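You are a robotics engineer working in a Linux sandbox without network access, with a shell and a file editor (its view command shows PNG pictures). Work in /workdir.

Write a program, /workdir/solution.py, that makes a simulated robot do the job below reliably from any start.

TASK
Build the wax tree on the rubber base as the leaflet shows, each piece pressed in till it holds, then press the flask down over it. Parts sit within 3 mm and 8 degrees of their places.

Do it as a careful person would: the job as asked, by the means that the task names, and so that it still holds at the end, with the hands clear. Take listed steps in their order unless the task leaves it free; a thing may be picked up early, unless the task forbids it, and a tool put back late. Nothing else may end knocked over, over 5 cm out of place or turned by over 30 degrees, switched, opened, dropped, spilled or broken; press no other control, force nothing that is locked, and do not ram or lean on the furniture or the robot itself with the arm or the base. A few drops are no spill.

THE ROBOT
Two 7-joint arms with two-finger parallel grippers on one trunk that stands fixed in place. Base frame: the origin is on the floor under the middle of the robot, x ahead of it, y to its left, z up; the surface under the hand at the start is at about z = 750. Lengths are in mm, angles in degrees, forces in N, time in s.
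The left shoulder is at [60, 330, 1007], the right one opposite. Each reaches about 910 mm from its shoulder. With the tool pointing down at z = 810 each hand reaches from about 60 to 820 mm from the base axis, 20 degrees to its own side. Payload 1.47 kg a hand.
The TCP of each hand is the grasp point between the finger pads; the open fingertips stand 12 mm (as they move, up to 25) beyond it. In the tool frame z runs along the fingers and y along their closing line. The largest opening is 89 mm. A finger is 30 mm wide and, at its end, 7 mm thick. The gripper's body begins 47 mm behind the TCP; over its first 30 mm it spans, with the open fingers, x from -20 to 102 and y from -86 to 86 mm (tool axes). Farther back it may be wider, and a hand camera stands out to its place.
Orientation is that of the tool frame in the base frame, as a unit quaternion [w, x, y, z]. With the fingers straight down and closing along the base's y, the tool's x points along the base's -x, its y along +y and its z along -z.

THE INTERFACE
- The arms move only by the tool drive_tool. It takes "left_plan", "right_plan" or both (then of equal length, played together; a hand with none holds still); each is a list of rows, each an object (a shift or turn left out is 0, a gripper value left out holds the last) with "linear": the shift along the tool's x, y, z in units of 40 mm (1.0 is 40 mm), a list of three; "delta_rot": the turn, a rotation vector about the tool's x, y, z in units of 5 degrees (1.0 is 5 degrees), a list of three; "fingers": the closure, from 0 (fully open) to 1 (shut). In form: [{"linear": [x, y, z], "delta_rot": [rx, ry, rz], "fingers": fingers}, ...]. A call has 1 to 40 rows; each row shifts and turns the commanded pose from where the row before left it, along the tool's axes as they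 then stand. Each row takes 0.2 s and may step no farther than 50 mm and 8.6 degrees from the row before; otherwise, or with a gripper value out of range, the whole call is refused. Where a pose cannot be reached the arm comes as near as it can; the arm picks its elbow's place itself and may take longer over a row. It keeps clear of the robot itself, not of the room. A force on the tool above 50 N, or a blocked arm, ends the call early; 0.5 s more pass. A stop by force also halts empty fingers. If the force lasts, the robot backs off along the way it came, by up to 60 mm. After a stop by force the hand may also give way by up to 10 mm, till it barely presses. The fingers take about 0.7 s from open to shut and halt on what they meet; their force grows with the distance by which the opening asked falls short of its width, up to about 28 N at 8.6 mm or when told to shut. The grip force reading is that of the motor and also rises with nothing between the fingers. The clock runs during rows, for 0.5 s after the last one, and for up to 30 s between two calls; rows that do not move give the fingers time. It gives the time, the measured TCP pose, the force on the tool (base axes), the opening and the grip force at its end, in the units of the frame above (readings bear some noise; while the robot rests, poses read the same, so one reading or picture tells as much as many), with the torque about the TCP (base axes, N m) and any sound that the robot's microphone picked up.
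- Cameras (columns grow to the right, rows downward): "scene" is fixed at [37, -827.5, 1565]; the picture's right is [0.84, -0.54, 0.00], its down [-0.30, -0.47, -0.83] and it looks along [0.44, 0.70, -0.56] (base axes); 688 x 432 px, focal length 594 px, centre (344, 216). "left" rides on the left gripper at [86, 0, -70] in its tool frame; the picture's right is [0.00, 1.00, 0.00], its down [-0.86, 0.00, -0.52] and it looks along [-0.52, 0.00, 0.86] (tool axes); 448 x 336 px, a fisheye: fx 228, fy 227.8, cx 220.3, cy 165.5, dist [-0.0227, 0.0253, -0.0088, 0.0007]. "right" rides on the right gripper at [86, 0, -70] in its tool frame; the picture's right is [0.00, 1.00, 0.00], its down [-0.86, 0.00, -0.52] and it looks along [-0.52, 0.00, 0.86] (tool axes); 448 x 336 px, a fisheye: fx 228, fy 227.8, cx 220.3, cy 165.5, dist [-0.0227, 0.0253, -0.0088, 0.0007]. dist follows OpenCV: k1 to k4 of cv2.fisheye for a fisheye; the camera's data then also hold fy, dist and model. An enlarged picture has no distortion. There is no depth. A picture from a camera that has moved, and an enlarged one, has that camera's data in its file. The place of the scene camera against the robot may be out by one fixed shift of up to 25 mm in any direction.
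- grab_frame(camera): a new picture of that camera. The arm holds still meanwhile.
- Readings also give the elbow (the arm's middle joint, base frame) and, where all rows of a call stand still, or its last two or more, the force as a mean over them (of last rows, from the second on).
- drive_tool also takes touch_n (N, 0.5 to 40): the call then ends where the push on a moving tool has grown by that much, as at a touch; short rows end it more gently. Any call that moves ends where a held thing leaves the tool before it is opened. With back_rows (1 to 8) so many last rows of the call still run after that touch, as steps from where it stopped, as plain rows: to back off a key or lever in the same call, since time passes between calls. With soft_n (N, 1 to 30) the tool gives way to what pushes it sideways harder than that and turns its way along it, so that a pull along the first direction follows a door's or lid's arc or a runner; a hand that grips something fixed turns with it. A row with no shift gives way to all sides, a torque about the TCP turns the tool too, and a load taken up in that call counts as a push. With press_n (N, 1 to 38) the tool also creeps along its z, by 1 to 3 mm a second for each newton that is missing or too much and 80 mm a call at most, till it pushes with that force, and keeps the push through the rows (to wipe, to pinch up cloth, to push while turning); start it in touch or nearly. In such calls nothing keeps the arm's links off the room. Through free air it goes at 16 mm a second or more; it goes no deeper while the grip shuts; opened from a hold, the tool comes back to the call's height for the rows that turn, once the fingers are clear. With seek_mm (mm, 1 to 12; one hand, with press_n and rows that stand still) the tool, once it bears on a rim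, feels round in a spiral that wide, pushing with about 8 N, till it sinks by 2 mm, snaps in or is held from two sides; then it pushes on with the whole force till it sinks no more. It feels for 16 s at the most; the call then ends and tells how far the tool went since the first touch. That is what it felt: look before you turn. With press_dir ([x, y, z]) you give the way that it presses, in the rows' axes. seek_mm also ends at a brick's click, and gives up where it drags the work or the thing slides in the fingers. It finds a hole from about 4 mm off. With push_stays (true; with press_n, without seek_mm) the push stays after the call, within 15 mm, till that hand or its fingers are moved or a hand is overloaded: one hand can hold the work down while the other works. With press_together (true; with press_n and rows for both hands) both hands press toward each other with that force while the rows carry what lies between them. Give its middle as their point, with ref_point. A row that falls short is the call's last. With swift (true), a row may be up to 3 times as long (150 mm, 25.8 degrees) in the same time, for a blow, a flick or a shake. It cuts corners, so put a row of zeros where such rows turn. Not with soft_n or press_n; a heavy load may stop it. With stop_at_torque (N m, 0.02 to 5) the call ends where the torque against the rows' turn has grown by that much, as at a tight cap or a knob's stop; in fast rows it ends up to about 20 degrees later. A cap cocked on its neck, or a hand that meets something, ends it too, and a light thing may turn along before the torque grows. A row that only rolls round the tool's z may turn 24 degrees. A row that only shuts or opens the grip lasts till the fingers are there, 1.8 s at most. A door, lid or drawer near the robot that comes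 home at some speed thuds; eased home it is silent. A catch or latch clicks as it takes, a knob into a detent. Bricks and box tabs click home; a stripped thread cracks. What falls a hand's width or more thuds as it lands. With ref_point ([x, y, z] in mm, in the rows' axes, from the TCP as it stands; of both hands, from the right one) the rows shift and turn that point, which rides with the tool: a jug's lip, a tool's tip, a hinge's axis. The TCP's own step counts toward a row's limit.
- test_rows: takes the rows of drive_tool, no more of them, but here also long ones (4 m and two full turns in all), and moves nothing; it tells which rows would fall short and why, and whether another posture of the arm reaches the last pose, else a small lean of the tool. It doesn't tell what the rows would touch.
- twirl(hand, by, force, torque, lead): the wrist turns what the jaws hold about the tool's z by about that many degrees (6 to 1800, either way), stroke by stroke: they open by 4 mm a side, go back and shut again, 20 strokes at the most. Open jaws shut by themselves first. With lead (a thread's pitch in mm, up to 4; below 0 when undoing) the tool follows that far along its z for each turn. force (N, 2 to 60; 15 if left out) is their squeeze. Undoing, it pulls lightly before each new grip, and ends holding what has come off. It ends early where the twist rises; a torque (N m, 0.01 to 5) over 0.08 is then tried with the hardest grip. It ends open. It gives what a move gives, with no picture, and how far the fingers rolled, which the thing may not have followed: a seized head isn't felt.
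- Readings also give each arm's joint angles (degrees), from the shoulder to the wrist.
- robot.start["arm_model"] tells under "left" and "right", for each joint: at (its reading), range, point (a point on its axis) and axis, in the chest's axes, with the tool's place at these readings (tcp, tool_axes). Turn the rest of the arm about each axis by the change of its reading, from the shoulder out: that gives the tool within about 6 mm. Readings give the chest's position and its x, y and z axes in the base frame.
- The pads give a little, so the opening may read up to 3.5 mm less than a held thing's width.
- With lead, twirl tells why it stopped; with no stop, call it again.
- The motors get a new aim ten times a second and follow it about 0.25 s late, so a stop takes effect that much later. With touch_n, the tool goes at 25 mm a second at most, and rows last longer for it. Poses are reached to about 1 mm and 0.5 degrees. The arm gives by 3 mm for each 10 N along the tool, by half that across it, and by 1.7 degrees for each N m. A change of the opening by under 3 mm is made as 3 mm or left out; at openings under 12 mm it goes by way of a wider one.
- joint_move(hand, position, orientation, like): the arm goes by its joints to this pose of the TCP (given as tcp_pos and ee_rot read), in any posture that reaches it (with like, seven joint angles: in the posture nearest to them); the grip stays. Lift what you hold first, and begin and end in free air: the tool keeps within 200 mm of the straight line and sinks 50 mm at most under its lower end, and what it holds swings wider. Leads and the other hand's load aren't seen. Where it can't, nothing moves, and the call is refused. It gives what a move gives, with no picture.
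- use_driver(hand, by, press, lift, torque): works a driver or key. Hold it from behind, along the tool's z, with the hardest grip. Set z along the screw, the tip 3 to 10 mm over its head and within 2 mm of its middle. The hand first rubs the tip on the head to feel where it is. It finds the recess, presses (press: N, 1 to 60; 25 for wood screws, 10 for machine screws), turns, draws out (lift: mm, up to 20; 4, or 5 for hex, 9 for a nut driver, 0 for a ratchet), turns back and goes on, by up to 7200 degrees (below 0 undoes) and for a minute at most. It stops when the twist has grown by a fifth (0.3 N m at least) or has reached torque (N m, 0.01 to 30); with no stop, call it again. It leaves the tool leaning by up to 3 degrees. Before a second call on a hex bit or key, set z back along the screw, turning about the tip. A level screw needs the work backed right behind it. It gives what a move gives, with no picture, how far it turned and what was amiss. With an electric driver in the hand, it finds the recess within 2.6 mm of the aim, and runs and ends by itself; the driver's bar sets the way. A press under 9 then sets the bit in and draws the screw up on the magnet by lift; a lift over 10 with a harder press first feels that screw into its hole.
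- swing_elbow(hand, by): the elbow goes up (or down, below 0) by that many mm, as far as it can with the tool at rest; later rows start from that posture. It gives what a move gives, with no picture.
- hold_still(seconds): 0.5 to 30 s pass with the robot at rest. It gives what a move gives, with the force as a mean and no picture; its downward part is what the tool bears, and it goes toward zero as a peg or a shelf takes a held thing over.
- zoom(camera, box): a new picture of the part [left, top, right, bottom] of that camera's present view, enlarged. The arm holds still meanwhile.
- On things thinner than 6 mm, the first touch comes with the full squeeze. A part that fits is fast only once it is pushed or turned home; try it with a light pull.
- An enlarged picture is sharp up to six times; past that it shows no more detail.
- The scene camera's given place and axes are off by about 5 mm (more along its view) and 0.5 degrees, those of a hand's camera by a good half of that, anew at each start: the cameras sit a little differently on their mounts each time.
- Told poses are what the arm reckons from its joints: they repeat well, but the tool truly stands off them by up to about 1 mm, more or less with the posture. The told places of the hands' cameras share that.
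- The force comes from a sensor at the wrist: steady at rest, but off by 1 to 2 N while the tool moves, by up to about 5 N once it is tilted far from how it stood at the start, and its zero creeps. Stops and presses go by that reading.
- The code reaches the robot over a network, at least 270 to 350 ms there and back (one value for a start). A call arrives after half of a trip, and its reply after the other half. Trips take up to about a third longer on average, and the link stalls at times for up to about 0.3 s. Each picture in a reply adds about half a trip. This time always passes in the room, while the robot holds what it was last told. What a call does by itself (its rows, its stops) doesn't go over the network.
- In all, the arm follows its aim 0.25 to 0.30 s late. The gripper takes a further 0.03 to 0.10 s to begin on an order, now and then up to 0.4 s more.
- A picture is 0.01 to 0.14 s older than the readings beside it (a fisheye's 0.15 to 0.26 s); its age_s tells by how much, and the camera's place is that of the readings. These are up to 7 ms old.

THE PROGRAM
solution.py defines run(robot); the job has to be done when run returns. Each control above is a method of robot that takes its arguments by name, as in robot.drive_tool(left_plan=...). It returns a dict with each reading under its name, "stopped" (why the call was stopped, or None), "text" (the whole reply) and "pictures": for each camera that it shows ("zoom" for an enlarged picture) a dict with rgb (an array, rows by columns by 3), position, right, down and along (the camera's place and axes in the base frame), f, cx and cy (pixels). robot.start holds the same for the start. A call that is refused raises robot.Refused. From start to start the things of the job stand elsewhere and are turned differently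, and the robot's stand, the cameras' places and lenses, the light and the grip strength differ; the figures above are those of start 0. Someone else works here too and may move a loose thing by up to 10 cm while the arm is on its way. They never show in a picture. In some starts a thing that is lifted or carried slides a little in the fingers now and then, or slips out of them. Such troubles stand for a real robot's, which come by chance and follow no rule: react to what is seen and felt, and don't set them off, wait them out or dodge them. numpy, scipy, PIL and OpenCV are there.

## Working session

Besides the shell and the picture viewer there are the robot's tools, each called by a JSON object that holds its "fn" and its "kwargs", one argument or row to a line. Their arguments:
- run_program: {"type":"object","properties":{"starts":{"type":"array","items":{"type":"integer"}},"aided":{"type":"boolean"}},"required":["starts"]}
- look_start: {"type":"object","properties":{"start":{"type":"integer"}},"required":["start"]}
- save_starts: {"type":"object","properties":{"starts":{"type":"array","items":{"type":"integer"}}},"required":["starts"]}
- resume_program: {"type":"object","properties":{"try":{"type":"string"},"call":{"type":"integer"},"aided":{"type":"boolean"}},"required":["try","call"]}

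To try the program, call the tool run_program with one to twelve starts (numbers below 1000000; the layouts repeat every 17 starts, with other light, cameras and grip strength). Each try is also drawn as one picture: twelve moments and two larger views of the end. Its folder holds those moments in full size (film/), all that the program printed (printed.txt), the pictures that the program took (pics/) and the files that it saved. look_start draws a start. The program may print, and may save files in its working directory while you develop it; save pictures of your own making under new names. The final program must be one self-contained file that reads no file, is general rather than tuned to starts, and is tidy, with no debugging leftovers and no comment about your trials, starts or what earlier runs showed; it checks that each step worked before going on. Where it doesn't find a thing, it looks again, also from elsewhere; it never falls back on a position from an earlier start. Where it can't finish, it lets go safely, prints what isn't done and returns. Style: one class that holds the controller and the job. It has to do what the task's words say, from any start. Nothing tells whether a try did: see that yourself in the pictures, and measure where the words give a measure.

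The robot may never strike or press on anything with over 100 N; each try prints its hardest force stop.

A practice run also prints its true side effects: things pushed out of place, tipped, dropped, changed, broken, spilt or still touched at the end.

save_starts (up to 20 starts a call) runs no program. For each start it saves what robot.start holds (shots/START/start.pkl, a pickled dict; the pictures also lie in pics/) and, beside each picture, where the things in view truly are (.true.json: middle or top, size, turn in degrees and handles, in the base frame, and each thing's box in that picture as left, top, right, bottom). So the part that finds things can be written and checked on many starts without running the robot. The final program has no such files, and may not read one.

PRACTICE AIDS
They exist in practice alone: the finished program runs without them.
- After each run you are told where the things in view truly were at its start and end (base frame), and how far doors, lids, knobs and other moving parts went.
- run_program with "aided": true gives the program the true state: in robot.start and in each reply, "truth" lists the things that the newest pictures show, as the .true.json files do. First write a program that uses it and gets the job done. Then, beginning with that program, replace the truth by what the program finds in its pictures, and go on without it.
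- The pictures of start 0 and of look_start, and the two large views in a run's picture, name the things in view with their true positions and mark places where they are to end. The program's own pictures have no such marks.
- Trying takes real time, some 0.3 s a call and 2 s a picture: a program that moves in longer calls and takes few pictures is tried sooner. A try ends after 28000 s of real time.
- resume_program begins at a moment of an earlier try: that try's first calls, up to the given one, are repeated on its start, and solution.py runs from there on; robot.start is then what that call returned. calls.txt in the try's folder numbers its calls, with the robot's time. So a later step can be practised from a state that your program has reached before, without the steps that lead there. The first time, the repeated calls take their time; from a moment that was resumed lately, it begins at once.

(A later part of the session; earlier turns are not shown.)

```bash
cd /workdir; cat src/d_arm.py src/d_grasp.py
```

```text
# ---------------------------------------------------------------- gripper and arm

FULL_OPENING = 88.8
# The fingers go to smaller openings than this by way of a wider one.
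LEAST_OPENING = 12.5
FINGER_HALF_WIDTH = 16.0
CAMERA = frame(np.c_[Y, unit([-0.8558, 0, -0.5174]), unit([-0.5174, 0, 0.8558])], (86.2, 0, -70))
HAND_BALLS = np.array([(0, 0, -260, 65), (0, 0, -190, 65), (0, 0, -120, 65), (88, 0, -85, 42),
                       (0, 45, -45, 40), (0, -45, -45, 40), (0, 40, 0, 25), (0, -40, 0, 25)])


def fingertip(opening):
    """How far the fingertips stand beyond the TCP; they swing on 55 mm links."""
    return np.sqrt(55 ** 2 - (opening / 2 - 8.93) ** 2) - 30.04


def finger_shape(opening):
    """The two fingers' ends as a hand camera sees them."""
    tip, pieces = fingertip(opening), []
    for half, corner, short, inner, outer in ((15, 4, 0.7, 0.25, 1), (17.2, 4, 1.2, 1, 6.4), (9.4, 9.4, 7.2, 6.4, 13.4)):
        rim = [(half - corner + corner * np.cos(a), tip - short - corner + corner * np.sin(a))
               for a in np.linspace(0, np.pi / 2, 5)] + [(half, tip - 36)]
        slab = np.array([(side * x, opening / 2 + y, z) for side in (1, -1) for x, z in rim for y in (inner, outer)])
        pieces += [slab, slab * [1, -1, 1]]
    return solid('black', pieces, skin=np.zeros((0, 3)))


def gripper_boxes(opening):
    """Boxes (low, high) round the +y half of the hand, the finger first; the bulky ones have room to spare."""
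    tip, gap = fingertip(opening), opening / 2
    return np.array([
        [(-FINGER_HALF_WIDTH, gap, tip - 48), (FINGER_HALF_WIDTH, gap + 6.5, tip)],
        [(-6, gap, tip - 48), (6, gap + 13.4, tip - 6.5)],
        [(-9.5, gap, tip - 48), (9.5, gap + 13.4, tip - 10)],
        [(-20, gap, -55), (20, gap + 24, tip - 34)],
        [(-14, 0, -85), (14, gap + 52, -18)],
        [(-28, 0, -100), (30, 56, -42)],
        [(-66, 0, -135), (0, 26, -66)],
        [(-46, 0, -160), (46, 54, -80)],
        [(62, 0, -112), (116, 26, -52)],
        [(0, 0, -160), (95, 14, -90)],
        [(-58, 0, -305), (58, 58, -145)]], float)


def hand_screens(tool, opening, count=None):
    """The first so many of the hand's boxes, from the fingers back, as screens that hide what lies behind them."""
    boxes = gripper_boxes(opening)[:count]
    boxes[4, 0, 1], boxes[5, 1] = opening / 2, (20, 90, -47)
    boxes += np.array([[-0.7], [0.7]])
    return [(tool, np.minimum(*box * side), np.maximum(*box * side)) for box in boxes for side in ([1, 1, 1], [1, -1, 1])]


def clearance(tools, opening, points, most=15.0):
    """For each tool pose the least distance from the hand to the points; below zero where they meet."""
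    boxes = gripper_boxes(opening)
    middles, halves = np.float32(boxes.mean(axis=1)), np.float32(boxes[:, 1] - boxes[:, 0]) / 2
    points = np.float32(points)
    least = np.full(len(tools), most)
    for index, tool in enumerate(np.float32(tools)):
        local = (points - tool[:3, 3]) @ tool[:3, :3]
        local[:, 1] = np.abs(local[:, 1])
        near = (local[:, 2] < 25 + most) & (local[:, 1] < opening / 2 + 60 + most) & (np.abs(local[:, 0] - 25) < 91 + most)
        if near.any():
            beyond = np.abs(local[near, None] - middles) - halves
            distance = np.linalg.norm(np.maximum(beyond, 0), axis=2) + np.minimum(beyond.max(axis=2), 0)
            least[index] = min(most, distance.min())
    return least


def hand_corners(tools, opening, first=0):
    """The corners of the hand's boxes, from the given box on, for each tool pose."""
    corners = np.vstack([box_corners((low[0], -high[1], low[2]), high) for low, high in gripper_boxes(opening)[first:]])
    return corners @ tools[:, :3, :3].transpose(0, 2, 1) + tools[:, None, :3, 3]


def grip_pose(spot, closing, pointing, opening, depth, across=0.0):
    """The tool pose that has the spot between the pads: so deep behind the tips, so far off their middle."""
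    pointing = unit(pointing - closing * (pointing @ closing))
    side = np.cross(closing, pointing)
    return frame(np.c_[side, closing, pointing], spot - across * side - (fingertip(opening) - depth) * pointing)


def gaze_pose(eye, azimuth, elevation):
    """The tool pose that puts the hand's camera at a place, upright and looking down by the elevation."""
    return shift(eye) @ turn(Z, azimuth) @ turn(Y, elevation) @ frame(np.c_[-Y, -Z, X]) @ inverse(CAMERA)


def read_arm(start, side):
    model = start['arm_model'][side]
    chest = frame(np.array(start['chest axes']).T, start['chest position'])
    axes = np.array(model['axis']) @ chest[:3, :3].T
    limits = np.array(model['range']) + [20, -20]
    limits[1], limits[3] = (-100, 100), (28, 172)
    return Record(zero=np.array(model['at']), limits=limits, points=apply(chest, model['point']),
                  axes=axes / np.linalg.norm(axes, axis=1)[:, None],
                  tool=chest @ frame(Rotation.from_matrix(np.array(model['tool_axes']).T).as_matrix(), model['tcp']))


def arm_chain(arm, joints):
    """For rows of joint angles: a point on each joint's axis, the axes, and the tool's pose."""
    count = len(joints)
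    rotation, origin = np.tile(np.eye(3), (count, 1, 1)), np.zeros((count, 3))
    points, axes = np.zeros((2, count, 7, 3))
    for k, angle in enumerate(np.radians(joints - arm.zero).T):
        points[:, k], axes[:, k] = rotation @ arm.points[k] + origin, rotation @ arm.axes[k]
        cross = np.cross(np.eye(3), arm.axes[k])
        rotation = rotation @ (np.eye(3) + np.sin(angle)[:, None, None] * cross
                               + (1 - np.cos(angle))[:, None, None] * (cross @ cross))
        origin = points[:, k] - rotation @ arm.points[k]
    tools = np.tile(np.eye(4), (count, 1, 1))
    tools[:, :3, :3], tools[:, :3, 3] = rotation @ arm.tool[:3, :3], rotation @ arm.tool[:3, 3] + origin
    return points, axes, tools


def arm_balls(arm, joints):
    """For rows of joint angles the middles of balls that enclose the arm and its hand, and their radii."""
    points, _, tools = arm_chain(arm, joints)
    links = [np.linspace(points[:, start], points[:, end], 5, axis=1) for start, end in ((1, 3), (3, 4))]
    hand = HAND_BALLS[:, :3] @ tools[:, :3, :3].transpose(0, 2, 1) + tools[:, None, :3, 3]
    return np.concatenate([*links, hand], axis=1), np.r_[[75] * 10, HAND_BALLS[:, 3]]


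def solve_arm(arm, tools, seeds, rounds=30):
    """Joint angles near the seeds for each tool pose, and whether they reach it.  The last joint may overrun."""
    joints = np.array(seeds, float)
    freedom = np.array([1, 1, 0.3, 1, 1, 1])
    for _ in range(rounds):
        points, axes, now = arm_chain(arm, joints)
        miss = np.c_[tools[:, :3, 3] - now[:, :3, 3], 250 * (tools[:, :3, 2] - now[:, :3, 2])]
        slope = np.concatenate([np.cross(axes, now[:, None, :3, 3] - points),
                                250 * np.cross(axes, now[:, None, :3, 2])], axis=2)[:, :6] * freedom[:, None]
        step = np.linalg.solve(slope @ slope.transpose(0, 2, 1) + 100 * np.eye(6), slope @ miss[..., None])[..., 0]
        step = np.degrees(step) * freedom
        joints[:, :6] += step * np.minimum(1, 20 / (np.abs(step).max(axis=1, keepdims=True) + 1e-9))
        joints[:, :6] = np.clip(joints[:, :6], *arm.limits[:6].T)
    _, axes, now = arm_chain(arm, joints)
    have, want = now[:, :3, 0], tools[:, :3, 0]
    joints[:, 6] += np.degrees(np.arctan2(np.sum(np.cross(have, want) * axes[:, 6], axis=1), np.sum(have * want, axis=1)))
    return joints, np.linalg.norm(miss, axis=1) < 2


def ease(arm, joints, wall):
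    """How comfortable postures are: about the degrees left to the nearest limit, less for a low or far-out elbow."""
    points = arm_chain(arm, joints)[0]
    margin = np.minimum(joints - arm.limits[:, 0], arm.limits[:, 1] - joints).min(axis=1)
    elbow, wrist = points[:, 3], points[:, 5]
    room = np.min([elbow[:, 2] - 1050, wrist[:, 2] - TABLE - 95, wall - 135 - elbow[:, 1], wall - 95 - wrist[:, 1],
                   np.linalg.norm((wrist - points[:, 0])[:, :2], axis=1) - 150], axis=0)
    return np.minimum(np.minimum(margin, room / 2), 25) - 0.02 * (np.abs(joints[:, 2]) + np.abs(joints[:, 4]))


def postures(arm, tools, wall):
    """The most comfortable elbow-up posture for each tool pose, and its ease (far below zero if out of reach)."""
    toward = tools[:, :3, 3] - 200 * tools[:, :3, 2] - arm.points[0]
    bearing = np.sign(arm.axes[0, 2]) * np.degrees(np.arctan2(toward[:, 1], toward[:, 0]))
    starts = np.array([(-0.6 * swivel, 10, swivel, 110, roll, 40, 0) for swivel in (-45, 0, 45) for roll in (-70, 0, 70)])
    seeds = starts + bearing[:, None, None] * np.eye(7)[0]
    joints, reached = solve_arm(arm, np.repeat(tools, len(starts), axis=0), seeds.reshape(-1, 7))
    joints[:, 6] = wrapped(joints[:, 6])
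    comfort = np.where(reached, ease(arm, joints, wall), -1000).reshape(len(tools), -1)
    return joints.reshape(len(tools), -1, 7)[np.arange(len(tools)), comfort.argmax(axis=1)], comfort.max(axis=1)


# ---------------------------------------------------------------- grasps

RINGS = ('band', 'signet', 'dome')
# The thickness by which a standing ring is held, and the heights on it that the fingertips may have.
FACES = {'band': (5.4, (21, 24, 27)), 'signet': (9.9, (25, 28)), 'dome': (12.0, (24, 27))}
# A lying ring may lean to one side, and slips under a fingertip that is farther than this from the table.
LOW_SIDES = {'signet': 0.7, 'dome': 1.4}


def lowest(thing):
    return apply(thing.pose, thing.shape.points)[:, 2].min()


def stands(thing):
    return abs(thing.pose[2, 2]) > 0.7


def release_opening(width):
    return max(width + 4, LEAST_OPENING)


def room_merit(room):
    return 3 * np.sqrt(np.clip(room, 0, 4))


def grasp_record(tool, spot, width, merit, spare=7.0, rests=False):
    """A grasp: the fingers come with so much to spare, and rest on what the thing lies on or not."""
    return Record(tool=tool, spot=spot, width=width, opening=max(width + spare, LEAST_OPENING), merit=merit, rests=rests)


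def low_grasps(thing, height, width, rolls, pitches, offsets, spare=7.0):
    """Grasps of a lying thing at a height on its axis, with the fingertips beside it on the table.

    At no roll the camera is over the thing's upper end; a pitch above zero takes the camera down.
    """
    found, spot = [], apply(thing.pose, height * Z)
    rise = spot[2] - lowest(thing)
    for roll, pitch, across in itertools.product(rolls, pitches, offsets):
        forward = apply(turn(Z, roll), unit(thing.pose[:3, 2] * [1, 1, 0]))
        sine, cosine = np.sin(np.radians(pitch)), np.cos(np.radians(pitch))
        gap = FINGER_HALF_WIDTH * abs(sine) - across * sine
        if gap < min(rise - 0.8, LOW_SIDES.get(thing.kind, rise)):
            tool = grip_pose(spot, np.cross(forward, Z), -cosine * Z - sine * forward, width, (rise - gap) / cosine, across)
            merit = min(rise - gap, 3) - 0.015 * across ** 2 - 0.04 * abs(wrapped(roll, 180)) - 0.03 * abs(pitch)
            found.append(grasp_record(tool, spot, width, merit, spare, rests=True))
    return found


def top_grasps(thing, width, heights, yaws, pitches, offsets=(0,), spare=5.0):
    """Grasps of a standing thing from above, with the fingertips at one of these heights on it."""
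    found = []
    for yaw, height, pitch, across in itertools.product(yaws, heights, pitches, offsets):
        axes = thing.pose @ shift((height + 6) * Z) @ turn(Z, yaw) @ turn(Y, pitch)
        tool = grip_pose(axes[:3, 3], axes[:3, 1], -axes[:3, 2], width, 6, across)
        merit = 5 - 0.1 * abs(pitch) - 0.2 * (height - heights[0]) - 0.03 * across ** 2
        found.append(grasp_record(tool, axes[:3, 3], width, merit, spare))
    return found


def flask_grasps(thing):
    """Grasps of the flask's wall at either end: one finger inside, one outside."""
    found = []
    for end, yaw in itertools.product(thing.pose @ FLASK_ENDS, range(0, 360, 15)):
        place = end @ turn(Z, yaw) @ shift((FLASK_RADIUS - 1.8, 0, 10))
        for side, pitch in itertools.product((1, -1), (0, -15, 15, -30, 30)):
            tool = grip_pose(place[:3, 3], side * place[:3, 0], (place @ turn(X, pitch))[:3, 2], 4, 12)
            found.append(grasp_record(tool, place[:3, 3], 4, 4 - 0.1 * abs(pitch) + 2 * max(place[2, 0], abs(place[2, 2])), spare=16))
    return found


def grasps(thing):
    """The ways to take a thing so that it can be set upright."""
    if thing.kind == 'flask':
        return flask_grasps(thing)
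    if thing.kind in RINGS:
        if stands(thing):
            return top_grasps(thing, *FACES[thing.kind], (90, -90), (0, -15, 15, 30), (0, -4, 4, -8, 8))
        rolls = (0, -45, 45) if thing.kind == 'band' else (0, -12, 12, -24, 24)
        return low_grasps(thing, RING_CENTRE, 2 * RING_RADIUS, rolls, (0, 3, 6, 12), (0, -4, 4, -7, 7, 10))
    if stands(thing):
        return top_grasps(thing, 12.7, (19, 22) if thing.kind == 'stem' else (22, 27), range(0, 360, 12), (0, 15, 30), spare=10)
    if thing.kind == 'stem':
        return low_grasps(thing, 25, 12.6, (0,), (24, 28, 32, 35), (5, 7, 9, 11))
    return low_grasps(thing, 30, 12.6, (0,), (10, 20, 30), (0, 5, 9))


def rough_grasps(thing):
    """More ways to take a thing, good enough to move it to a better place."""
    if stands(thing):
        return top_grasps(thing, 20, (20,), (0, 180), (0, 15, 30, 45), (0, -6, 6)) if thing.kind in RINGS else []
    pitches, offsets = (0, 15, 28, -12, -24, -36), (0, -6, 6, -9, 9, -11)
    if thing.kind in RINGS:
        return low_grasps(thing, RING_CENTRE, 2 * RING_RADIUS, range(0, 360, 45 if thing.kind == 'band' else 15), pitches, offsets)
    return low_grasps(thing, 23 if thing.kind == 'stem' else 30, 12.6, (0, 180, -15, 15, 165, 195), pitches, offsets, spare=12)


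def end_grasps(thing):
    """Grasps of the lying stem from end to end, to get it out of a tight place."""
    if stands(thing) or thing.kind != 'stem':
        return []
    return low_grasps(thing, 20, 40, (90, -90), (0, 15, 28, -15, -30), (0, -6, 6, -10, 10))


def hooks(thing):
    """Tool poses that have a corner of the shut fingers in the bore of a lying ring."""
    corner = np.array([-FINGER_HALF_WIDTH, 0, fingertip(0)])
    centre = apply(thing.pose, RING_CENTRE * Z)
    return np.array([shift(centre) @ turn(Z, yaw) @ turn(Y, 225) @ shift(-corner) for yaw in range(0, 360, 10)])


def pushers(thing):
    """Tool poses that have the shut fingers' tips, flat side on, at the top of a ring that stands on its edge."""
    place = shift([*apply(thing.pose, RING_CENTRE * Z)[:2], TABLE + 14]) @ turn(Z, heading(thing.pose[:3, 0]))
    return np.array([place @ turn(Z, yaw) @ turn(Y, 180 + pitch) @ shift(-fingertip(0) * Z) for yaw in (90, -90) for pitch in (0, 25, -25)])
```

```bash
cd /workdir; cat src/e2_map.py src/e3_plan.py
```

```text
    def calibrate(self, hand):
        """Balances the camera's colours on the table, and finds its place on the hand from the fingertips."""
        view = self.look(hand, apply(hand.pose @ CAMERA, 300 * Z), 600)
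        spots = at_height(view, pixel_grid(view), TABLE)
        red, blue = np.median(view.hue[(np.abs(spots[..., 0] - 580) < 90) & view.free], axis=0)
        hand.balance = hand.balance / 3 / np.array([red, 1 - red - blue, blue])
        self.set_opening(hand, 20)
        view = self.look(hand, apply(hand.pose, 12 * Z), 70)
        view.screens, view.doubt, told = [], 3.0, view.pose
        fit([body([(finger_shape(hand.opening), np.eye(4))], view.tool, 0)], [view], (4, 3, 2, 1.2, 0.7, 0.5))
        hand.mount = hand.mount @ inverse(told) @ view.pose
        hand.calibrated = True

    def leaflet_screens(self):
        return [] if self.leaflet is None else [(self.leaflet @ turn(Y, LEAFLET_LEAN), *LEAFLET_BOX)]

    def fixed_screens(self):
        """The leaflet and the tree: what shows there is no loose part."""
        standing = [(shape, self.tree.pose @ pose) for shape, pose in self.tree.parts[1:]] if self.tree else []
        standing += [(thing.shape, thing.pose) for thing in self.things if thing.seat]
        return self.leaflet_screens() + [(pose, shape.points.min(axis=0) - 4, shape.points.max(axis=0) + 4) for shape, pose in standing]

    def sightings(self, view, flask):
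        """The loose things that a view shows."""
        screen_off(view, self.fixed_screens())
        wanted = self.wanted()
        colours = {SHAPES[kind].colour for kind in wanted if kind in RESTING}
        seen = [recognise(view, colour, patch) for colour in sorted(colours) for patch in patches(view, colour)]
        seen += [find_flask(view)] if flask else []
        seen += [find_base(view)] if 'base' in wanted else []
        return [thing for thing in seen if thing.kind in wanted and thing.score > LEAST_SCORE[thing.shape.colour]]

    def wanted(self):
        """The kinds of the parts that are still loose."""
        return BUILD_ORDER[len(self.tree.parts) if self.tree else 0:]

    def sweep(self, offset):
        """Pictures of the whole table."""
        views = []
        for hand in self.hands[::-1]:
            self.park(self.other(hand))
            for x, y, elevation in SURVEY[hand.name]:
                eye = np.minimum(np.add((x, y, SURVEY_HEIGHT), offset), [np.inf, self.wall - 120, np.inf])
                self.travel(hand, gaze_pose(eye, 0, elevation))
                if not hand.calibrated:
                    self.calibrate(hand)
                self.set_opening(hand, FULL_OPENING)
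                views.append(self.look(hand, apply(hand.pose @ CAMERA, 300 * Z), 600))
        return views

    def survey(self):
        """Makes the map anew, and looks again from elsewhere while a part is missing from it."""
        views, seen, seated = [], [], [thing for thing in self.things if thing.seat]
        for offset in SURVEY_OFFSETS:
            latest = self.sweep(offset)
            views += latest
            self.leaflet = find_leaflet(views)
            if self.leaflet is not None:
                self.front = apply(self.leaflet, [(0, -LEAFLET_WIDTH / 2, 0), (0, LEAFLET_WIDTH / 2, 0)])[:, 0].min() - 50
            seen += [thing for view in latest for thing in self.sightings(view, flask=True)]
            self.wall = find_wall(views)
            wood, shown = np.sum([wood_in(view) for view in views], axis=0)
            self.wood = wood / np.maximum(shown, 1)
            self.things = list(seated)
            for thing in sorted(seen, key=lambda thing: -thing.score):
                alike = [other for other in self.things if other.shape.colour == thing.shape.colour]
                if (sum(other.kind == thing.kind for other in alike) < self.wanted().count(thing.kind)
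                        and all(np.linalg.norm((middle(other) - middle(thing))[:2]) > 22 for other in alike)):
                    self.things.append(thing)
            if len(self.things) == len(self.wanted()):
                return

    def refresh(self, view, flask):
        """Renews the part of the map that a view shows."""
        def shown(thing, margin):
            pixels = project(view, apply(thing.pose, thing.shape.skin[::10]))[0]
            return in_picture(view, pixels, margin).all() and sample(np.float32(view.free), pixels).mean() > 0.7

        def outdated(thing):
            if thing.kind == 'flask' or thing.seat:
                return flask and not thing.seat
            return shown(thing, 25) or any(other.shape.colour == thing.shape.colour
                                           and np.linalg.norm(middle(other) - middle(thing)) < 20 for other in seen)

        seen = [thing for thing in self.sightings(view, flask) if shown(thing, 0)]
        self.things = seen + [thing for thing in self.things if not outdated(thing)]
        wood, cells = wood_in(view)
        self.wood[cells] = wood[cells]
        for thing in seen:
            self.settle(thing, view)

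    def on_board(self, thing):
        cell = np.clip(np.round((middle(thing) - MAP[0, 0])[:2] / MAP_CELL), 0, np.array(MAP.shape[:2]) - 1)
        return board_cells(self.wood)[tuple(np.int32(cell))]

    def settle(self, thing, view):
        """Slides a thing along the line of sight, if that is steep, till it rests on the table or a board, where it nearly does."""
        rests = TABLE + (5 if thing.kind == 'band' and thing.pose[2, 2] > 0.7 else BOARD_HEIGHT) * self.on_board(thing)
        if 'tier' in thing.kind:
            rests = TABLE + BOARD_HEIGHT * (lowest(thing) > TABLE + BOARD_HEIGHT / 2)
            if abs(rests - lowest(thing)) > 5 or 5 < angle_between(thing.pose[:3, 2], Z) < 45:
                return
        ray = middle(thing) - view.pose[:3, 3]
        ray = ray if angle_between(ray, -Z) < 65 else Z
        thing.pose = shift(ray * (rests - lowest(thing)) / ray[2]) @ thing.pose

    def best_lookout(self, hand, tools, merit):
        """Of these poses for looking, the best that is in reach and clear of everything, with its joint angles."""
        other = self.other(hand)
        joints, comfort = postures(hand.arm, tools, self.wall)
        (own, radii), (others, _) = arm_balls(hand.arm, joints), arm_balls(other.arm, other.joints[None])
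        apart = (np.linalg.norm(own[:, :, None] - others, axis=3) - radii[:, None] - radii).min(axis=(1, 2))
        merit = merit + np.minimum(comfort, 15) + 0.1 * np.minimum(apart, 70) - 0.02 * np.abs(joints - hand.joints).max(axis=1)
        merit[(comfort < 0) | (apart < 20) | (self.room(tools, FULL_OPENING, self.obstacles(), 30) < 25)] = -np.inf
        return (tools[merit.argmax()], joints[merit.argmax()]) if np.isfinite(merit.max()) else None

    def go_and_look(self, hand, tools, merit):
        lookout = self.best_lookout(hand, tools, merit)
        if not (lookout and self.travel(hand, *lookout)):
            return False
        if not hand.load and hand.opening < FULL_OPENING - 5:
            self.set_opening(hand, FULL_OPENING)
        return True

    def overlook(self, hand, spot, aside=0):
        """Takes the hand's camera to a place over a spot, at least so far aside; tells whether it could."""
        eyes = [(np.array([*spot[:2], LOOK_HEIGHT]) - apply(turn(Z, azimuth), away * X), azimuth)
                for away in (0, 60, 130, 200) if away >= aside for azimuth in range(0, 360, 30)]
        tools = np.array([gaze_pose(eye, azimuth, 90 - angle_between(spot - eye, -Z)) for eye, azimuth in eyes])
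        merit = self.random.uniform(0, 8 * self.snags_at(spot), len(eyes)) - 0.05 * np.linalg.norm([eye - spot for eye, _ in eyes], axis=1)
        return self.go_and_look(hand, tools, merit)

    def watch(self, hand, tool):
        """Takes the other hand's camera to where it will see the lower end of this hand's load, with the tool there."""
        spot, things = apply(tool @ hand.load.grip, 4 * Z), cKDTree(self.obstacles())
        own_sight, tools, merit = unit(spot - (tool @ CAMERA)[:3, 3]), [], []
        for azimuth, elevation in itertools.product(range(0, 360, 15), (22, 32, 42)):
            way = (turn(Z, azimuth) @ turn(Y, elevation))[:3, 0]
            ray = spot - np.arange(4, 200, 3)[:, None] * way
            gap = min(things.query(ray)[0].min(), clearance(tool[None], hand.opening, ray)[0], 6)
            across = np.linalg.norm(np.cross(way, own_sight))
            if gap < 2.5 or across < 0.5:
                continue
            for distance, (aside, steeper) in itertools.product((240, 310, 390), ((0, 0), (0, 15), (-28, 8), (28, 8))):
                tools.append(gaze_pose(spot - distance * way, azimuth + aside + 180, 180 - elevation - steeper))
                merit.append(2 * gap + 10 * across + 15 * abs(way @ tool[:3, 1]) - 0.04 * distance - 0.2 * elevation - 0.1 * abs(aside))
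        if tools and self.go_and_look(self.other(hand), np.array(tools), np.array(merit)):
            self.other(hand).station = 'watching'

    def obstacles(self, without=None):
        """Points all over what stands on the table."""
        clouds = [apply(thing.pose, thing.shape.skin) for thing in self.things if thing is not without]
        boards = board_cells(self.wood)
        rims = boards & ~(cv2.erode(np.uint8(boards), np.ones((3, 3))) > 0)
        clouds += [MAP[boards]] + [MAP[rims] - depth * Z for depth in (4, 8, 12)]
        if self.tree:
            clouds += [apply(self.tree.pose @ pose, shape.skin) for shape, pose in self.tree.parts]
        return np.vstack(clouds)

    def room(self, tools, opening, points, most=6.0):
        """For each tool pose the least distance from the hand to the points, the table, the leaflet and the wall."""
        corners = hand_corners(tools, opening, first=3)
        least = np.minimum(corners[..., 2] - TABLE - 3, self.wall - 15 - corners[..., 1]).min(axis=1)
        if self.leaflet is not None:
            face = apply(inverse(self.leaflet @ turn(Y, LEAFLET_LEAN)), hand_corners(tools, opening))
            least = np.minimum(least, np.max([-10 - face[..., 0], np.abs(face[..., 1]) - LEAFLET_WIDTH / 2 - 60], axis=0).min(axis=1))
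        near = np.linalg.norm(points - tools[:, :3, 3].mean(axis=0), axis=1) < 330 + np.ptp(tools[:, :3, 3], axis=0).max()
        free = least > 0
        least[free] = np.minimum(least[free], clearance(tools[free], opening, points[near], most))
        return least

    # ------------------------------------------------------------ planning

    def plan(self, thing, goals, choose=grasps):
        """The best hand and grasp to take a thing from where it lies to one of the goal poses; None if there is none."""
        ways = choose(thing)
        if not (ways and len(goals)):
            return None
        tools = np.array([way.tool for way in ways])
        others, own = self.obstacles(without=thing), apply(thing.pose, thing.shape.skin)
        room = self.swept_room([tools @ shift(-back * Z) for back in (0, 15, 35)], ways[0].opening, np.vstack([others, own]))
        usable = np.flatnonzero((room > LEAST_ROOM) & (clearance(tools, ways[0].width + 2, own) > 0))
        options = []
        for hand in self.hands if len(usable) else []:
            taking, comfort = self.working_postures(hand, tools[usable])
            merit = np.array([ways[index].merit for index in usable]) + room_merit(room[usable])
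            merit += self.random.uniform(0, min(1.5 * self.snags_at(middle(thing)), 4), len(merit))
            option = self.placing(hand, thing.kind, inverse(thing.pose) @ tools[usable], ways[0].width, goals, others, merit, comfort)
            if option:
                options.append(Record(**vars(option), grasp=ways[usable[option.index]], choose=choose,
                                      taking=taking[option.index], room=room[usable[option.index]]))
        return max(options, key=lambda option: option.merit + 1.5 * option.hand.side, default=None)

    def snags_at(self, spot):
        """How often something has failed at a spot; the more often, the more the next plan is left to chance."""
        return sum(np.linalg.norm(spot - other) < 25 for other in self.snags)

    def placing(self, hand, kind, holds, width, goals, points, merit=(0,), comfort=(90,)):
        """The best of the ways to bring a part, with the tool at one of these holds on it, to one of the goals."""
        hold, goal = (index.ravel() for index in np.indices((len(holds), len(goals))))
        places = goals[goal] @ holds[hold]
        fitting = (places[:, 2, 2] < 0.05) & (places[:, 2, 0] > -0.55) & (np.take(comfort, hold) >= LEAST_EASE)
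        hold, goal, places = hold[fitting], goal[fitting], places[fitting]
        if not len(places):
            return None
        room = self.swept_room([places, shift(12 * Z) @ places, places @ shift(-15 * Z)], release_opening(width), points)
        merit = np.take(merit, hold) + room_merit(room)
        ranked = np.flatnonzero(room > LEAST_ROOM)
        ranked = ranked[np.argsort(-merit[ranked], kind='stable')]
        for batch in (ranked[first:first + 120] for first in range(0, len(ranked), 120)):
            joints, easy = self.working_postures(hand, places[batch], 170 if kind == 'flask' else 70)
            easy = np.minimum(easy, np.take(comfort, hold[batch]))
            total = np.where(easy >= LEAST_EASE, merit[batch] + 0.3 * np.minimum(easy, 15), -np.inf)
            if np.isfinite(total.max()):
                best = batch[total.argmax()]
                return Record(hand=hand, index=hold[best], goal=goals[goal[best]], putting=joints[total.argmax()],
                              merit=total.max(), there=room[best], comfort=easy[total.argmax()])
        return None

    def swept_room(self, stages, opening, points):
        """The least room that each tool pose has over the stages of its way."""
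        least = np.full(len(stages[0]), np.inf)
        for tools in stages:
            free = least > 0
            if free.any():
                least[free] = np.minimum(least[free], self.room(tools[free], opening, points))
        return least

    def working_postures(self, hand, tools, rise=70):
        """Postures for these poses, and their ease there and a little higher up."""
        joints, comfort = postures(hand.arm, tools, self.wall)
        higher, reached = solve_arm(hand.arm, shift(rise * Z) @ tools, joints, 12)
        return joints, np.minimum(comfort, np.where(reached, ease(hand.arm, higher, self.wall), -1000))

    def ease_of_taking(self, tools, opening, points):
        """For each tool pose how easily one of the hands gets there."""
        comfort = np.max([self.working_postures(hand, tools)[1] for hand in self.hands], axis=0)
        return np.minimum(comfort, 10 * self.room(tools, opening, points))

    def ease_from_above(self, spot, yaws):
        """For each yaw how easily a hand comes down on a spot with its fingers closing along that yaw."""
        pitches = np.array([0, 15, 30] * 2)
        tools = np.array([shift(spot) @ turn(Z, yaw + side) @ turn(Y, pitch) @ turn(Y, 180)
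                          for yaw in yaws for side, pitch in zip([90] * 3 + [-90] * 3, pitches)])
        comfort = np.max([self.working_postures(hand, tools)[1] + 2 * hand.side for hand in self.hands], axis=0)
        comfort = np.minimum(comfort, self.room(tools, 20, np.zeros((1, 3)), 30))
        return (np.minimum(comfort, 15).reshape(len(yaws), -1) - 0.1 * pitches).max(axis=1)

    def best_heading(self):
        """The heading of the tree that is nearest to the leaflet's and has all its cups within easy reach."""
        yaws = np.arange(-90, 90, 10)
        comfort = np.min([self.ease_from_above(apply(self.tree.pose, cup + 135 * Z), yaws) for cup in CUPS], axis=0)
        return yaws[np.argmax(comfort - 0.03 * np.abs(yaws))]

    def seat(self, number):
        """The pose, on the base, of the part of that number."""
        bearer, place = SEATS[number]
        return self.tree.parts[bearer][1] @ shift(place)

    def seats(self, number, period):
        """The poses of a part in the seat of that number, turned by each multiple of the period."""
        return np.array([self.tree.pose @ self.seat(number) @ turn(Z, yaw) for yaw in range(0, 360, period)])

    def rests(self, kind, number, least_room):
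        """The poses in which a part may be left loosely in a seat, to be taken again from above with that much room."""
        goals = shift((8 if kind == 'stem' else 3) * Z) @ self.seats(number, 15)
        if kind not in RINGS:
            return goals
        ways = top_grasps(thing_at(kind, shift(LOOSE * Z), 0), *FACES[kind], (90,), (0,), (0, -4, 4, -8, 8))
        tools, points = (self.seats(number, 15)[:, None] @ np.array([way.tool for way in ways])).reshape(-1, 4, 4), self.obstacles()
        taking, leaving = (self.room(tools, opening, points).reshape(len(goals), -1)
                           for opening in (ways[0].opening, release_opening(ways[0].width)))
        home = np.where(goals[:, :3, 0] @ goals[0, :3, 0] > 0, 0, len(goals) // 2)
        comfort = self.ease_from_above(goals[0, :3, 3] + 45 * Z, [heading(goal[:3, 0]) for goal in goals])
        return goals[(comfort >= min(comfort.max() - 2, 8)) & np.any((taking > least_room) & (leaving[home] > min(least_room, 1)), axis=1)]

    def routes(self, thing):
        """The moves that bring a thing on, the best first: their aim, seat, grasps and goal poses."""
        kind, number = thing.kind, len(self.tree.parts)
        if stands(thing):
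            homes = self.seats(number, max(thing.shape.period, 15))
            if thing.seat == number:
                yield 'home', number, grasps, homes[[np.argmax(homes[:, :3, 0] @ thing.pose[:3, 0])]]
            yield 'home', number, grasps, homes
        if thing.seat:
            return
        spares = [later for later in range(len(SEATS) - 1, number, -1) if SEATS[later][0] == SEATS[number][0] and kind in RINGS]
        seats = [number] * (kind != 'flask') + [later for later in spares if BUILD_ORDER[later] in RINGS]
        for least_room, seat in itertools.product((1.6, LEAST_ROOM) if kind in RINGS else (0,), seats):
            for choose in [grasps] + [rough_grasps] * bool(stands(thing)):
                yield 'seat', seat, choose, self.rests(kind, seat, least_room)
        if not (kind in RINGS and stands(thing)):
            for choose in (grasps, rough_grasps, end_grasps):
                yield 'table', None, choose, self.free_places(thing)

    def route(self, thing):
        """The plan for a thing's next move; None if it has none."""
        if thing.kind in RINGS and stands(thing) and self.snags_at(middle(thing)) % 2 and not (thing.seat or self.on_board(thing)):
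            return self.plan_topple(thing)
        for aim, seat, choose, goals in self.routes(thing):
            plan = self.plan(thing, goals, choose)
            if plan:
                return Record(**vars(plan), aim=aim, seat=seat, goals=goals)
        return self.plan_drag(thing) if thing.kind in RINGS and not stands(thing) else None

    def plan_sweep(self, tools, way, sinking, points):
        """The best hand and pose to take the shut fingers along a way, after sinking by so much; None if there is none."""
        room = self.swept_room([shift(part * way + rise * Z) @ tools for part in np.linspace(0, 1, 5) for rise in (0, 30)], 0, points)
        options = []
        for hand in self.hands:
            joints, comfort = self.working_postures(hand, tools)
            comfort = np.minimum(comfort, self.working_postures(hand, shift(way) @ tools)[1])
            options += [Record(aim='drag', hand=hand, tool=tools[index], way=way, sinking=sinking, taking=joints[index],
                               merit=room_merit(room[index]) + 0.3 * min(comfort[index], 15))
                        for index in np.flatnonzero((room > -1) & (comfort >= LEAST_EASE))]
        return max(options, key=lambda option: option.merit, default=None)

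    def plan_topple(self, ring):
        """A sweep that lays flat a ring that stands on its edge; None if there is none."""
        plans = [self.plan_sweep(shift(-way / 2) @ pushers(ring), way, 0, self.obstacles(without=ring))
                 for way in (side * 40 * unit(ring.pose[:3, 0] * [1, 1, 0]) for side in (1, -1))]
        return max(filter(None, plans), key=lambda plan: plan.merit, default=None)

    def plan_drag(self, ring):
        """A sweep that drags a lying ring to where there is more room; None if there is none."""
        points = self.obstacles(without=ring)
        ways = np.array([apply(turn(Z, yaw), length * X) for yaw in range(0, 360, 15) for length in (40, 70, 100, 140, 180)])
        paths = apply(ring.pose, RING_CENTRE * Z) + ways[:, None] * np.linspace(0, 1, 25)[:, None]
        gaps = self.gaps(paths, points)
        clear = (gaps.min(axis=1) > min(gaps[0, 0] - 1, 20)) & (paths[:, -1, 0] > min(self.near_edge(), paths[0, 0, 0]))
        ways, ends = ways[clear], paths[clear, -1]
        merit = [np.mean(self.ease_of_taking(shift(end + 20 * Z) @ DOWNWARD, 28, points) > LEAST_EASE)
                 - np.linalg.norm(end[:2] - WORK_SPOT) / 500 - np.linalg.norm(way) / 1000 for way, end in zip(ways, ends)]
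        return next(filter(None, (self.plan_sweep(hooks(ring), way, 10, points) for way in ways[np.argsort(merit)[::-1]])), None)

    def near_edge(self):
        """The least x at which the table is sure to bear a thing."""
        return max(MAP[board_cells(self.wood)][:, 0].min(initial=520) + 30, 380)

    def gaps(self, spots, points):
        """How far spots on the table are from the points and from the leaflet's foot."""
        if self.leaflet is not None:
            points = np.vstack([points, apply(self.leaflet, np.linspace(-Y, Y, 200) * LEAFLET_WIDTH / 2)])
        return cKDTree(points[:, :2]).query(spots[..., :2])[0]

    def free_places(self, thing):
        """Poses of a thing as it lies, or of the flask on end, on clear spots of the table where it is easy to take."""
        points = self.obstacles(without=thing)
        spots = np.array([(x, y, TABLE) for x in np.arange(self.near_edge(), min(660, self.front), 20) for y in range(-200, 330, 20)])
        merit = np.minimum(self.gaps(spots, points), 85) - 0.05 * np.linalg.norm(spots[:, :2] - WORK_SPOT, axis=1)
        merit[np.linalg.norm((spots - middle(thing))[:, :2], axis=1) < 30] -= 25
        poses = FLASK_ENDS if thing.kind == 'flask' else [shift([*-middle(thing)[:2], -lowest(thing)]) @ thing.pose]
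        goals = []
        for _ in range(3):
            spot = spots[merit.argmax()]
            merit[np.linalg.norm(spots - spot, axis=1) < 70] = -np.inf
            goals += [shift(spot) @ turn(Z, yaw) @ pose for yaw in range(0, 360, 30) for pose in poses]
        goals = np.array(goals)
        if thing.kind == 'flask' or stands(thing):
            return goals
        grasp = max(grasps(thing), key=lambda grasp: grasp.merit - 5 * grasp.tool[2, 0])
        comfort = self.ease_of_taking(goals @ inverse(thing.pose) @ grasp.tool, grasp.opening, points)
        return goals[comfort >= min(comfort.max(), 10)]
```

```bash
cd /workdir; cat src/e4_handle.py src/e5_job.py
```

```text
    # ------------------------------------------------------------ watching the work

    def held_body(self, hand, doubt, slide=(0, 0, 0)):
        """The hand's load, as a body that may have slid or swung between the pads by so much."""
        load = hand.load
        centre = hand.pose @ shift(load.spot + slide)
        play = np.array([1, 0.1, 1, 0.3, 3, 0.3] if load.by_faces else [1, 0.3, 1, 3, 3, 3])
        return body([(sunk(load.shape, load.sunk), shift(-load.spot) @ load.sure_grip)], centre, doubt * play, centre[:3, :3])

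    def holds(self, hand):
        return hand.load is not None and hand.opening > hand.load.width / 2

    def note_grip(self, hand, held, views):
        """Notes the load's fitted pose, after a wider search if two views fit it badly; tells whether the load was found.

        One view tells distance poorly, so later fits start from what two views or a clear slide have shown.
        A ring that is held by its faces shows too little of itself to the hand's own camera alone.
        """
        load = hand.load
        if not self.holds(hand) or load.by_faces and len(views) == 1:
            return self.holds(hand)
        if held.match < 0.5 and len(views) > 1:
            guesses = [self.held_body(hand, 4, (x, 0, z)) for x in (-7, 0, 7) for z in (-16, -8, 0, 8)]
            for guess in guesses:
                fit([guess, body(self.tree.parts, self.tree.pose, 0)], views, narrowing(8))
            best = max(guesses, key=lambda guess: guess.support)
            held = best if best.support > max(held.support, 0) + 0.15 * held.count else held
        if held.support <= 0:
            return False
        load.grip = inverse(hand.pose) @ held.pose @ held.parts[0][1]
        if len(views) > 1 or np.abs(difference(load.sure_grip, load.grip) / [2, 2, 2, 3, 3, 3]).max() > 1:
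            load.sure_grip = load.grip
        return True

    def examine(self, hand):
        """Finds how the load sits between the fingers, as far as that shows; tells whether it is still there."""
        load = hand.load
        if self.holds(hand) and not load.by_faces:
            view = self.look(hand, apply(hand.pose @ load.grip, load.shape.middle), 3 * load.shape.middle[2] + 10)
            held = self.held_body(hand, 1)
            fit([held], [view], narrowing(4))
            self.note_grip(hand, held, [view])
        return self.holds(hand)

    def fit_tree(self, views, doubt, others=()):
        """Fits the tree, which may have slid by so much, along with other bodies; tells whether it is there."""
        tree = self.tree
        before = tree.pose
        tree.pose, tree.doubt = upright(before, [*before[:2, 3], TABLE]), np.array([doubt, doubt, 0.3, 0.1, 0.1, doubt])
        seated = [thing for thing in self.things if thing.seat]
        for thing in seated:
            thing.doubt = np.array([doubt, doubt, 0.5, 3, 3, 8])
        fit([tree, *seated, *others], views, narrowing(3 * doubt))
        for thing in seated:
            thing.pose = upright(thing.pose, apply(tree.pose @ self.seat(thing.seat), LOOSE * Z))
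        return tree.match > TREE_MATCH

    def sight_up(self, hand, size, doubt):
        """Fits the load and the tree in this hand's picture and the watching hand's; tells whether both are there."""
        spot, watcher = (hand.pose @ hand.load.grip)[:3, 3], self.other(hand)
        views = [self.look(hand, spot, size)]
        if watcher.station == 'watching':
            views.append(self.look(watcher, spot, size))
            views[1].doubt = 3
            fit([body(self.tree.parts, self.tree.pose, 0)], views[1:], narrowing(8))
        held = self.held_body(hand, 1.5)
        there = self.fit_tree(views, doubt, [held])
        views[-1].doubt = 0
        return there and self.note_grip(hand, held, views)

    def tree_stays(self, hand):
        """Whether the tree is still in its place, as far as the loaded hand's camera can tell."""
        view = self.look(hand, apply(self.tree.pose, 50 * Z), 200)
        showing = outlines(view, [(shape, self.tree.pose @ pose) for shape, pose in self.tree.parts])
        return sum(len(points) for points, _ in showing) < 150 or self.fit_tree([view], 4, [self.held_body(hand, 0)])

    def search_tree(self, hands):
        """Looks from above for the tree, which may have been moved and turned; tells whether it was found."""
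        before = self.tree.pose
        for hand, offset in itertools.product(hands, SURVEY_OFFSETS):
            spot = before[:3, 3] + np.multiply(offset, [1, 1, 0])
            self.park(self.other(hand))
            if not self.overlook(hand, spot):
                continue
            view = self.look(hand, spot, 420)
            screen_off(view, self.leaflet_screens())
            found = upright(before, find_base(view).pose[:3, 3])
            guesses = [body(self.tree.parts, found @ turn(Z, yaw), (3, 3, 0.3, 0.1, 0.1, 6)) for yaw in range(-180, 180, 12)]
            for guess in guesses:
                fit([guess], [view], (5, 3, 2))
            best = max(guesses, key=lambda guess: guess.match - 3e-4 * abs(difference(before, guess.pose)[5]))
            if best.match > 0.5:
                for thing in self.things:
                    thing.pose = best.pose @ inverse(before) @ thing.pose if thing.seat else thing.pose
                self.tree.pose = best.pose
                return self.fit_tree([self.look(hand, apply(best.pose, 50 * Z), 200)], 2)
        return False

    def sight_thing(self, hand, thing, doubt):
        """Fits a thing afresh in a close picture; tells whether it still is about where it was."""
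        before, view = thing.pose, self.look(hand, middle(thing), 3 * thing.shape.middle[2] + 20 + 40 * bool(thing.seat))
        if thing.seat:
            return self.fit_tree([view], doubt) and thing.match > 0.4
        thing.doubt = doubt * np.array([1, 1, 2, 3, 3, 3])
        fit([thing], [view], narrowing(4 * doubt))
        self.settle(thing, view)
        return thing.match > 0.5 and np.abs(difference(before, thing.pose)).max() < 15

    # ------------------------------------------------------------ handling

    def pick(self, thing, plan):
        """Shuts the fingers on a thing as planned; tells whether they hold it."""
        hand, grasp = plan.hand, plan.grasp
        self.park(self.other(hand))
        if not self.cruise(hand, grasp.tool @ shift(-45 * Z), plan.taking):
            return False
        self.set_opening(hand, grasp.opening)
        if not self.come_down(hand, grasp.tool @ shift(-45 * Z)):
            return False
        for back, doubt in ((15, 2), (2 * grasp.rests, 0.7)):
            if not self.sight_thing(hand, thing, doubt):
                return False
            grasp = min(plan.choose(thing), key=lambda other: np.abs(difference(grasp.tool, other.tool)).sum())
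            self.glide(hand, grasp.tool @ shift(-back * Z), step=4, touch_n=TOUCH)
            if apply(inverse(grasp.tool), hand.pose[:3, 3])[2] < -back - 2:
                self.glide(hand, hand.pose @ shift(-30 * Z), step=8)
                return False
        if grasp.rests:
            self.lower(hand, 5, step=0.5)
        spot = apply(inverse(hand.pose), grasp.spot) * [1, 0, 1]
        grip = shift(spot - apply(inverse(grasp.tool), grasp.spot)) @ inverse(grasp.tool) @ thing.pose
        self.set_opening(hand, 0)
        hand.load = Record(kind=thing.kind, shape=thing.shape, width=grasp.width, by_faces=thing.kind in RINGS and grasp.width < 15,
                           spot=spot, grip=grip, first_grip=grip, sure_grip=grip, source=thing.pose, sunk=0)
        self.things = [other for other in self.things if other is not thing]
        return self.holds(hand)

    def lift(self, hand):
        """Lifts the load clear and sees how it sits; tells whether it came along."""
        hand.load.sunk = 0
        return self.holds(hand) and self.glide(hand, shift(25 * Z) @ hand.pose, step=5) and self.examine(hand)

    def twist(self, hand, goal):
        """Turns a load that stands in its seat to the goal's yaw; tells whether there was room for that."""
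        now = hand.pose @ hand.load.grip
        axis, yaw = shift(now[:3, 3]), wrapped(heading(goal[:3, 0]) - heading(now[:3, 0]))
        tools = np.array([axis @ turn(Z, part) @ inverse(axis) @ hand.pose for part in np.linspace(0, yaw, int(abs(yaw) / 6.5) + 2)[1:]])
        joints, reached = solve_arm(hand.arm, tools, [hand.joints] * len(tools))
        return (reached.all() and ease(hand.arm, joints, self.wall).min() > 0
                and self.room(tools, hand.opening, self.obstacles()).min() > 0 and self.glide(hand, *tools))

    def insert(self, hand, number, goal, joints):
        """Brings the load into a seat, as far as the goal or as it goes without force; tells whether it is in."""
        load, place = hand.load, inverse(self.tree.pose) @ goal
        depth = self.seat(number)[2, 3] + DEPTHS[load.kind] - place[2, 3]

        def over(height):
            return shift((depth + height) * Z) @ self.tree.pose @ place @ inverse(load.grip)

        def fits():
            return (np.linalg.norm(difference(hand.pose, over(0))[3:]) < 12
                    and self.room(over(-6)[None], release_opening(load.width), self.obstacles())[0] > -3)

        size, heights = (170, [155, 100, 45, 6]) if load.kind == 'flask' else (80, [20, 6])
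        heights += [HOVER] * 4
        if not (self.cruise(hand, over(heights[0]), joints) and self.tree_stays(hand)
                and self.come_down(hand, over(heights[0]), touch_n=2 * SEATING)):
            return False
        if load.kind != 'flask':
            self.watch(hand, over(HOVER))
        for above, below in zip(heights, heights[1:]):
            if not (self.sight_up(hand, size + 2 * min(above, 35), 2 if above > 6 else 1) and fits()):
                return False
            miss = difference(hand.pose @ load.grip, over(above) @ load.grip)
            if not self.glide(hand, over(above), over(below), step=5, touch_n=TOUCH):
                return False
            if above == HOVER and np.abs(miss[:2]).max() < 0.5 and abs(miss[2]) < 1.5:
                break
        self.lower(hand, HOVER + depth, force=SEATING)
        load.sunk = (over(0) - hand.pose)[2, 3] * ('tier' not in load.kind)
        return self.snapped or self.sight_up(hand, size + 10, 1.7) and self.sits(hand, number)

    def sits(self, hand, number):
        """Whether the load's lower end is well down in the seat of that number."""
        offset = (inverse(self.tree.pose @ self.seat(number)) @ hand.pose @ hand.load.grip)[:3, 3]
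        return np.hypot(*offset[:2]) < 3 and -3 < offset[2] < DEPTHS[hand.load.kind] - 3

    def push(self, hand, force):
        """Pushes straight down with that force; tells whether the push ran its course."""
        return not self.drive(hand, [{}] * 10, press_n=force, press_dir=(-hand.pose[2, :3]).tolist())['stopped']

    def press(self, hand, travel):
        """Pushes ever harder till the part snaps home, unless it gives by more than that; tells whether it is home."""
        top = hand.pose[2, 3]
        for force in PRESSES:
            if self.snapped or hand.pose[2, 3] < top - travel - 3 or not self.push(hand, force):
                break
        return self.snapped

    def press_flask(self, hand):
        """Presses the flask home with a fingertip on each side of its rim; tells whether it is home."""
        above = apply(self.tree.pose @ self.seat(-1), (FLASK_LENGTH + DEPTHS['flask'] + fingertip(STRADDLE)) * Z)
        tool = upright(hand.pose, above) @ turn(X, 180)
        self.glide(hand, shift(20 * Z) @ tool)
        self.set_opening(hand, STRADDLE)
        home = self.glide(hand, tool, step=8) and self.lower(hand, DEPTHS['flask'] + 4) and self.press(hand, DEPTHS['flask'])
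        any(self.glide(hand, shift(20 * Z) @ tool, step=8) for _ in range(2))
        return home

    def release(self, hand):
        """Opens the fingers a little and draws them back."""
        self.set_opening(hand, release_opening(hand.load.width))
        hand.load = None
        self.glide(hand, hand.pose @ shift(-30 * Z), step=8)

    def drag(self, ring, plan):
        """Sweeps the shut fingers along the table, through or against a ring; tells whether they went the whole way."""
        hand = plan.hand
        self.park(self.other(hand))
        if not self.cruise(hand, plan.tool, plan.taking):
            return False
        self.set_opening(hand, 0)
        if not self.come_down(hand, shift(25 * Z) @ plan.tool):
            return False
        self.lower(hand, 25 + plan.sinking, step=1)
        dragged = self.glide(hand, shift(plan.way) @ hand.pose, step=5, touch_n=2 * SEATING)
        self.glide(hand, shift(30 * Z) @ hand.pose, step=5)
        ring.pose = shift((hand.pose - plan.tool)[:3, 3] * [1, 1, 0] * (not stands(ring))) @ ring.pose
        return dragged

    def set_down(self, hand, goal, joints):
        """Puts the load on the table; tells whether it got there."""
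        load = hand.load

        def over(height):
            tool = goal @ inverse(load.grip)
            return shift((TABLE + height - self.extremes(hand, tool)[:, 2].min()) * Z) @ tool

        if not self.travel(hand, over(25), joints):
            return False
        if self.examine(hand) and np.linalg.norm(difference(hand.pose, over(25))[3:]) < 20:
            self.glide(hand, over(25), over(8), step=5, touch_n=TOUCH)
        self.lower(hand, 35)
        self.things.append(thing_at(load.kind, hand.pose @ load.grip, 1))
        self.release(hand)
        return True

    def recover(self, hand):
        """Frees the hand after a move that failed; what it still holds is put on the table."""
        load = hand.load
        if self.holds(hand):
            self.park(self.other(hand))
            goals = self.free_places(thing_at(load.kind, load.source, 1))
            for grip in (load.grip, load.first_grip):
                way = self.placing(hand, load.kind, inverse(grip)[None], load.width, goals, self.obstacles())
                if way and self.set_down(hand, way.goal @ inverse(grip) @ load.grip, way.putting):
                    return
            if self.set_down(hand, load.source @ inverse(load.first_grip) @ load.grip, None):
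                return
            any(self.lower(hand, 75, step=2) for _ in range(6))
        if load:
            self.things.append(thing_at(load.kind, laid(load.kind, hand.pose[:3, 3], 0, 90), 1))
            self.release(hand)

    # ------------------------------------------------------------ the job

    def locate(self, kind):
        """A loose thing of that kind, freshly seen from close by; None if it isn't where the map has it."""
        thing = min((thing for thing in self.things if thing.kind == kind),
                    key=lambda thing: (not thing.seat, self.snags_at(middle(thing)), np.linalg.norm(middle(thing)[:2] - WORK_SPOT)))
        if thing.seat:
            return thing
        spot, known = middle(thing), self.things
        for hand in self.hands[::1 if spot[1] > -80 else -1]:
            self.park(self.other(hand))
            if self.overlook(hand, spot, aside=130 * (kind == 'flask')):
                for size in (420,) if kind == 'flask' else (190, 420):
                    self.refresh(self.look(hand, spot, size), flask=kind == 'flask')
                    seen = [other for other in self.things if other.kind == kind and not any(other is old for old in known)]
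                    if seen:
                        return min(seen, key=lambda other: np.linalg.norm(middle(other) - spot))
                break
        self.things = [other for other in self.things if other is not thing]
        self.snags.append(spot)
        return None

    def carry(self, hand, plan):
        """Lifts the load and brings it to a goal of the plan; tells whether it got there."""
        places = inverse(self.tree.pose) @ np.array([plan.goal, *plan.goals])
        for _ in range(4):
            if not self.lift(hand):
                return False
            if self.tree.match <= TREE_MATCH and plan.aim != 'table' and not self.search_tree([self.other(hand), hand]):
                return False
            self.park(self.other(hand))
            load, goals = hand.load, self.tree.pose @ places
            way = self.placing(hand, load.kind, inverse(load.sure_grip)[None], load.width, goals, self.obstacles())
            if not way and np.abs(difference(load.first_grip, load.grip)).max() > 5:
                return False
            goal, joints = (way.goal, way.putting) if way else (goals[0], plan.putting)
            if plan.aim == 'table':
                return self.set_down(hand, goal, joints)
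            if self.insert(hand, plan.seat, goal, joints):
                return True
        self.lift(hand)
        return False

    def move(self, thing, plan):
        """Carries out one move of a thing; tells whether that went as planned."""
        hand, number = plan.hand, len(self.tree.parts)
        if plan.aim == 'drag':
            return self.drag(thing, plan)
        if not (self.pick(thing, plan) and (thing.seat == number and self.twist(hand, plan.goal) or self.carry(hand, plan))):
            return False
        if plan.aim == 'table':
            return True
        snapped = plan.aim == 'home' and thing.kind != 'flask' and self.press(hand, DEPTHS[thing.kind])
        pose = upright(hand.pose @ hand.load.grip, apply(self.tree.pose @ self.seat(plan.seat), LOOSE * Z))
        self.release(hand)
        snapped = self.press_flask(hand) if thing.kind == 'flask' else snapped
        part = thing_at(thing.kind, pose, 1)
        part.seat, part.parts = plan.seat, [(sunk(part.shape, DEPTHS[part.kind] * ('tier' not in part.kind)), np.eye(4))]
        self.things.append(part)
        there = self.sight_thing(hand, part, 1)
        if snapped or not there:
            self.things.pop()
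        if snapped:
            yaw = heading(part.pose[:3, 0]) - heading(self.tree.pose[:3, 0])
            self.tree.parts.append((part.parts[0][0], upright(turn(Z, wrapped(yaw, part.shape.period)), self.seat(number)[:3, 3])))
        return snapped or there and plan.aim == 'seat'

    def start_tree(self, base):
        self.things = [thing for thing in self.things if thing is not base]
        self.tree = body([(SHAPES['base'], np.eye(4))], shift([*base.pose[:2, 3], TABLE]), 1)
        self.tree.pose, self.tree.match = self.tree.pose @ turn(Z, self.best_heading()), base.match

    def add_part(self):
        """Puts the next part in its place; tells whether it is home."""
        left, kind, self.snapped = len(self.wanted()), self.wanted()[0], False
        for _ in range(ATTEMPTS):
            if not any(thing.kind == kind for thing in self.things):
                self.survey()
                continue
            thing = self.locate(kind)
            if thing and kind == 'base':
                self.start_tree(thing)
            elif thing:
                plan = self.route(thing)
                if not (plan and self.move(thing, plan)):
                    self.snags.append(middle(thing))
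                    if plan:
                        self.recover(plan.hand)
            if len(self.wanted()) < left:
                self.things = [thing for thing in self.things if thing.kind in self.wanted()]
                return True
        return False

    def build(self):
        """Does the job as far as it can be done, and leaves the hands empty and clear."""
        while self.wanted() and self.add_part():
            pass
        for hand in self.hands:
            self.park(hand)
        if self.wanted():
            print('Not done; still to be put in:', ', '.join(self.wanted()))
        else:
            print('The tree is built and the flask is pressed down over it.')


def run(robot):
    WaxTreeBuilder(robot).build()
```

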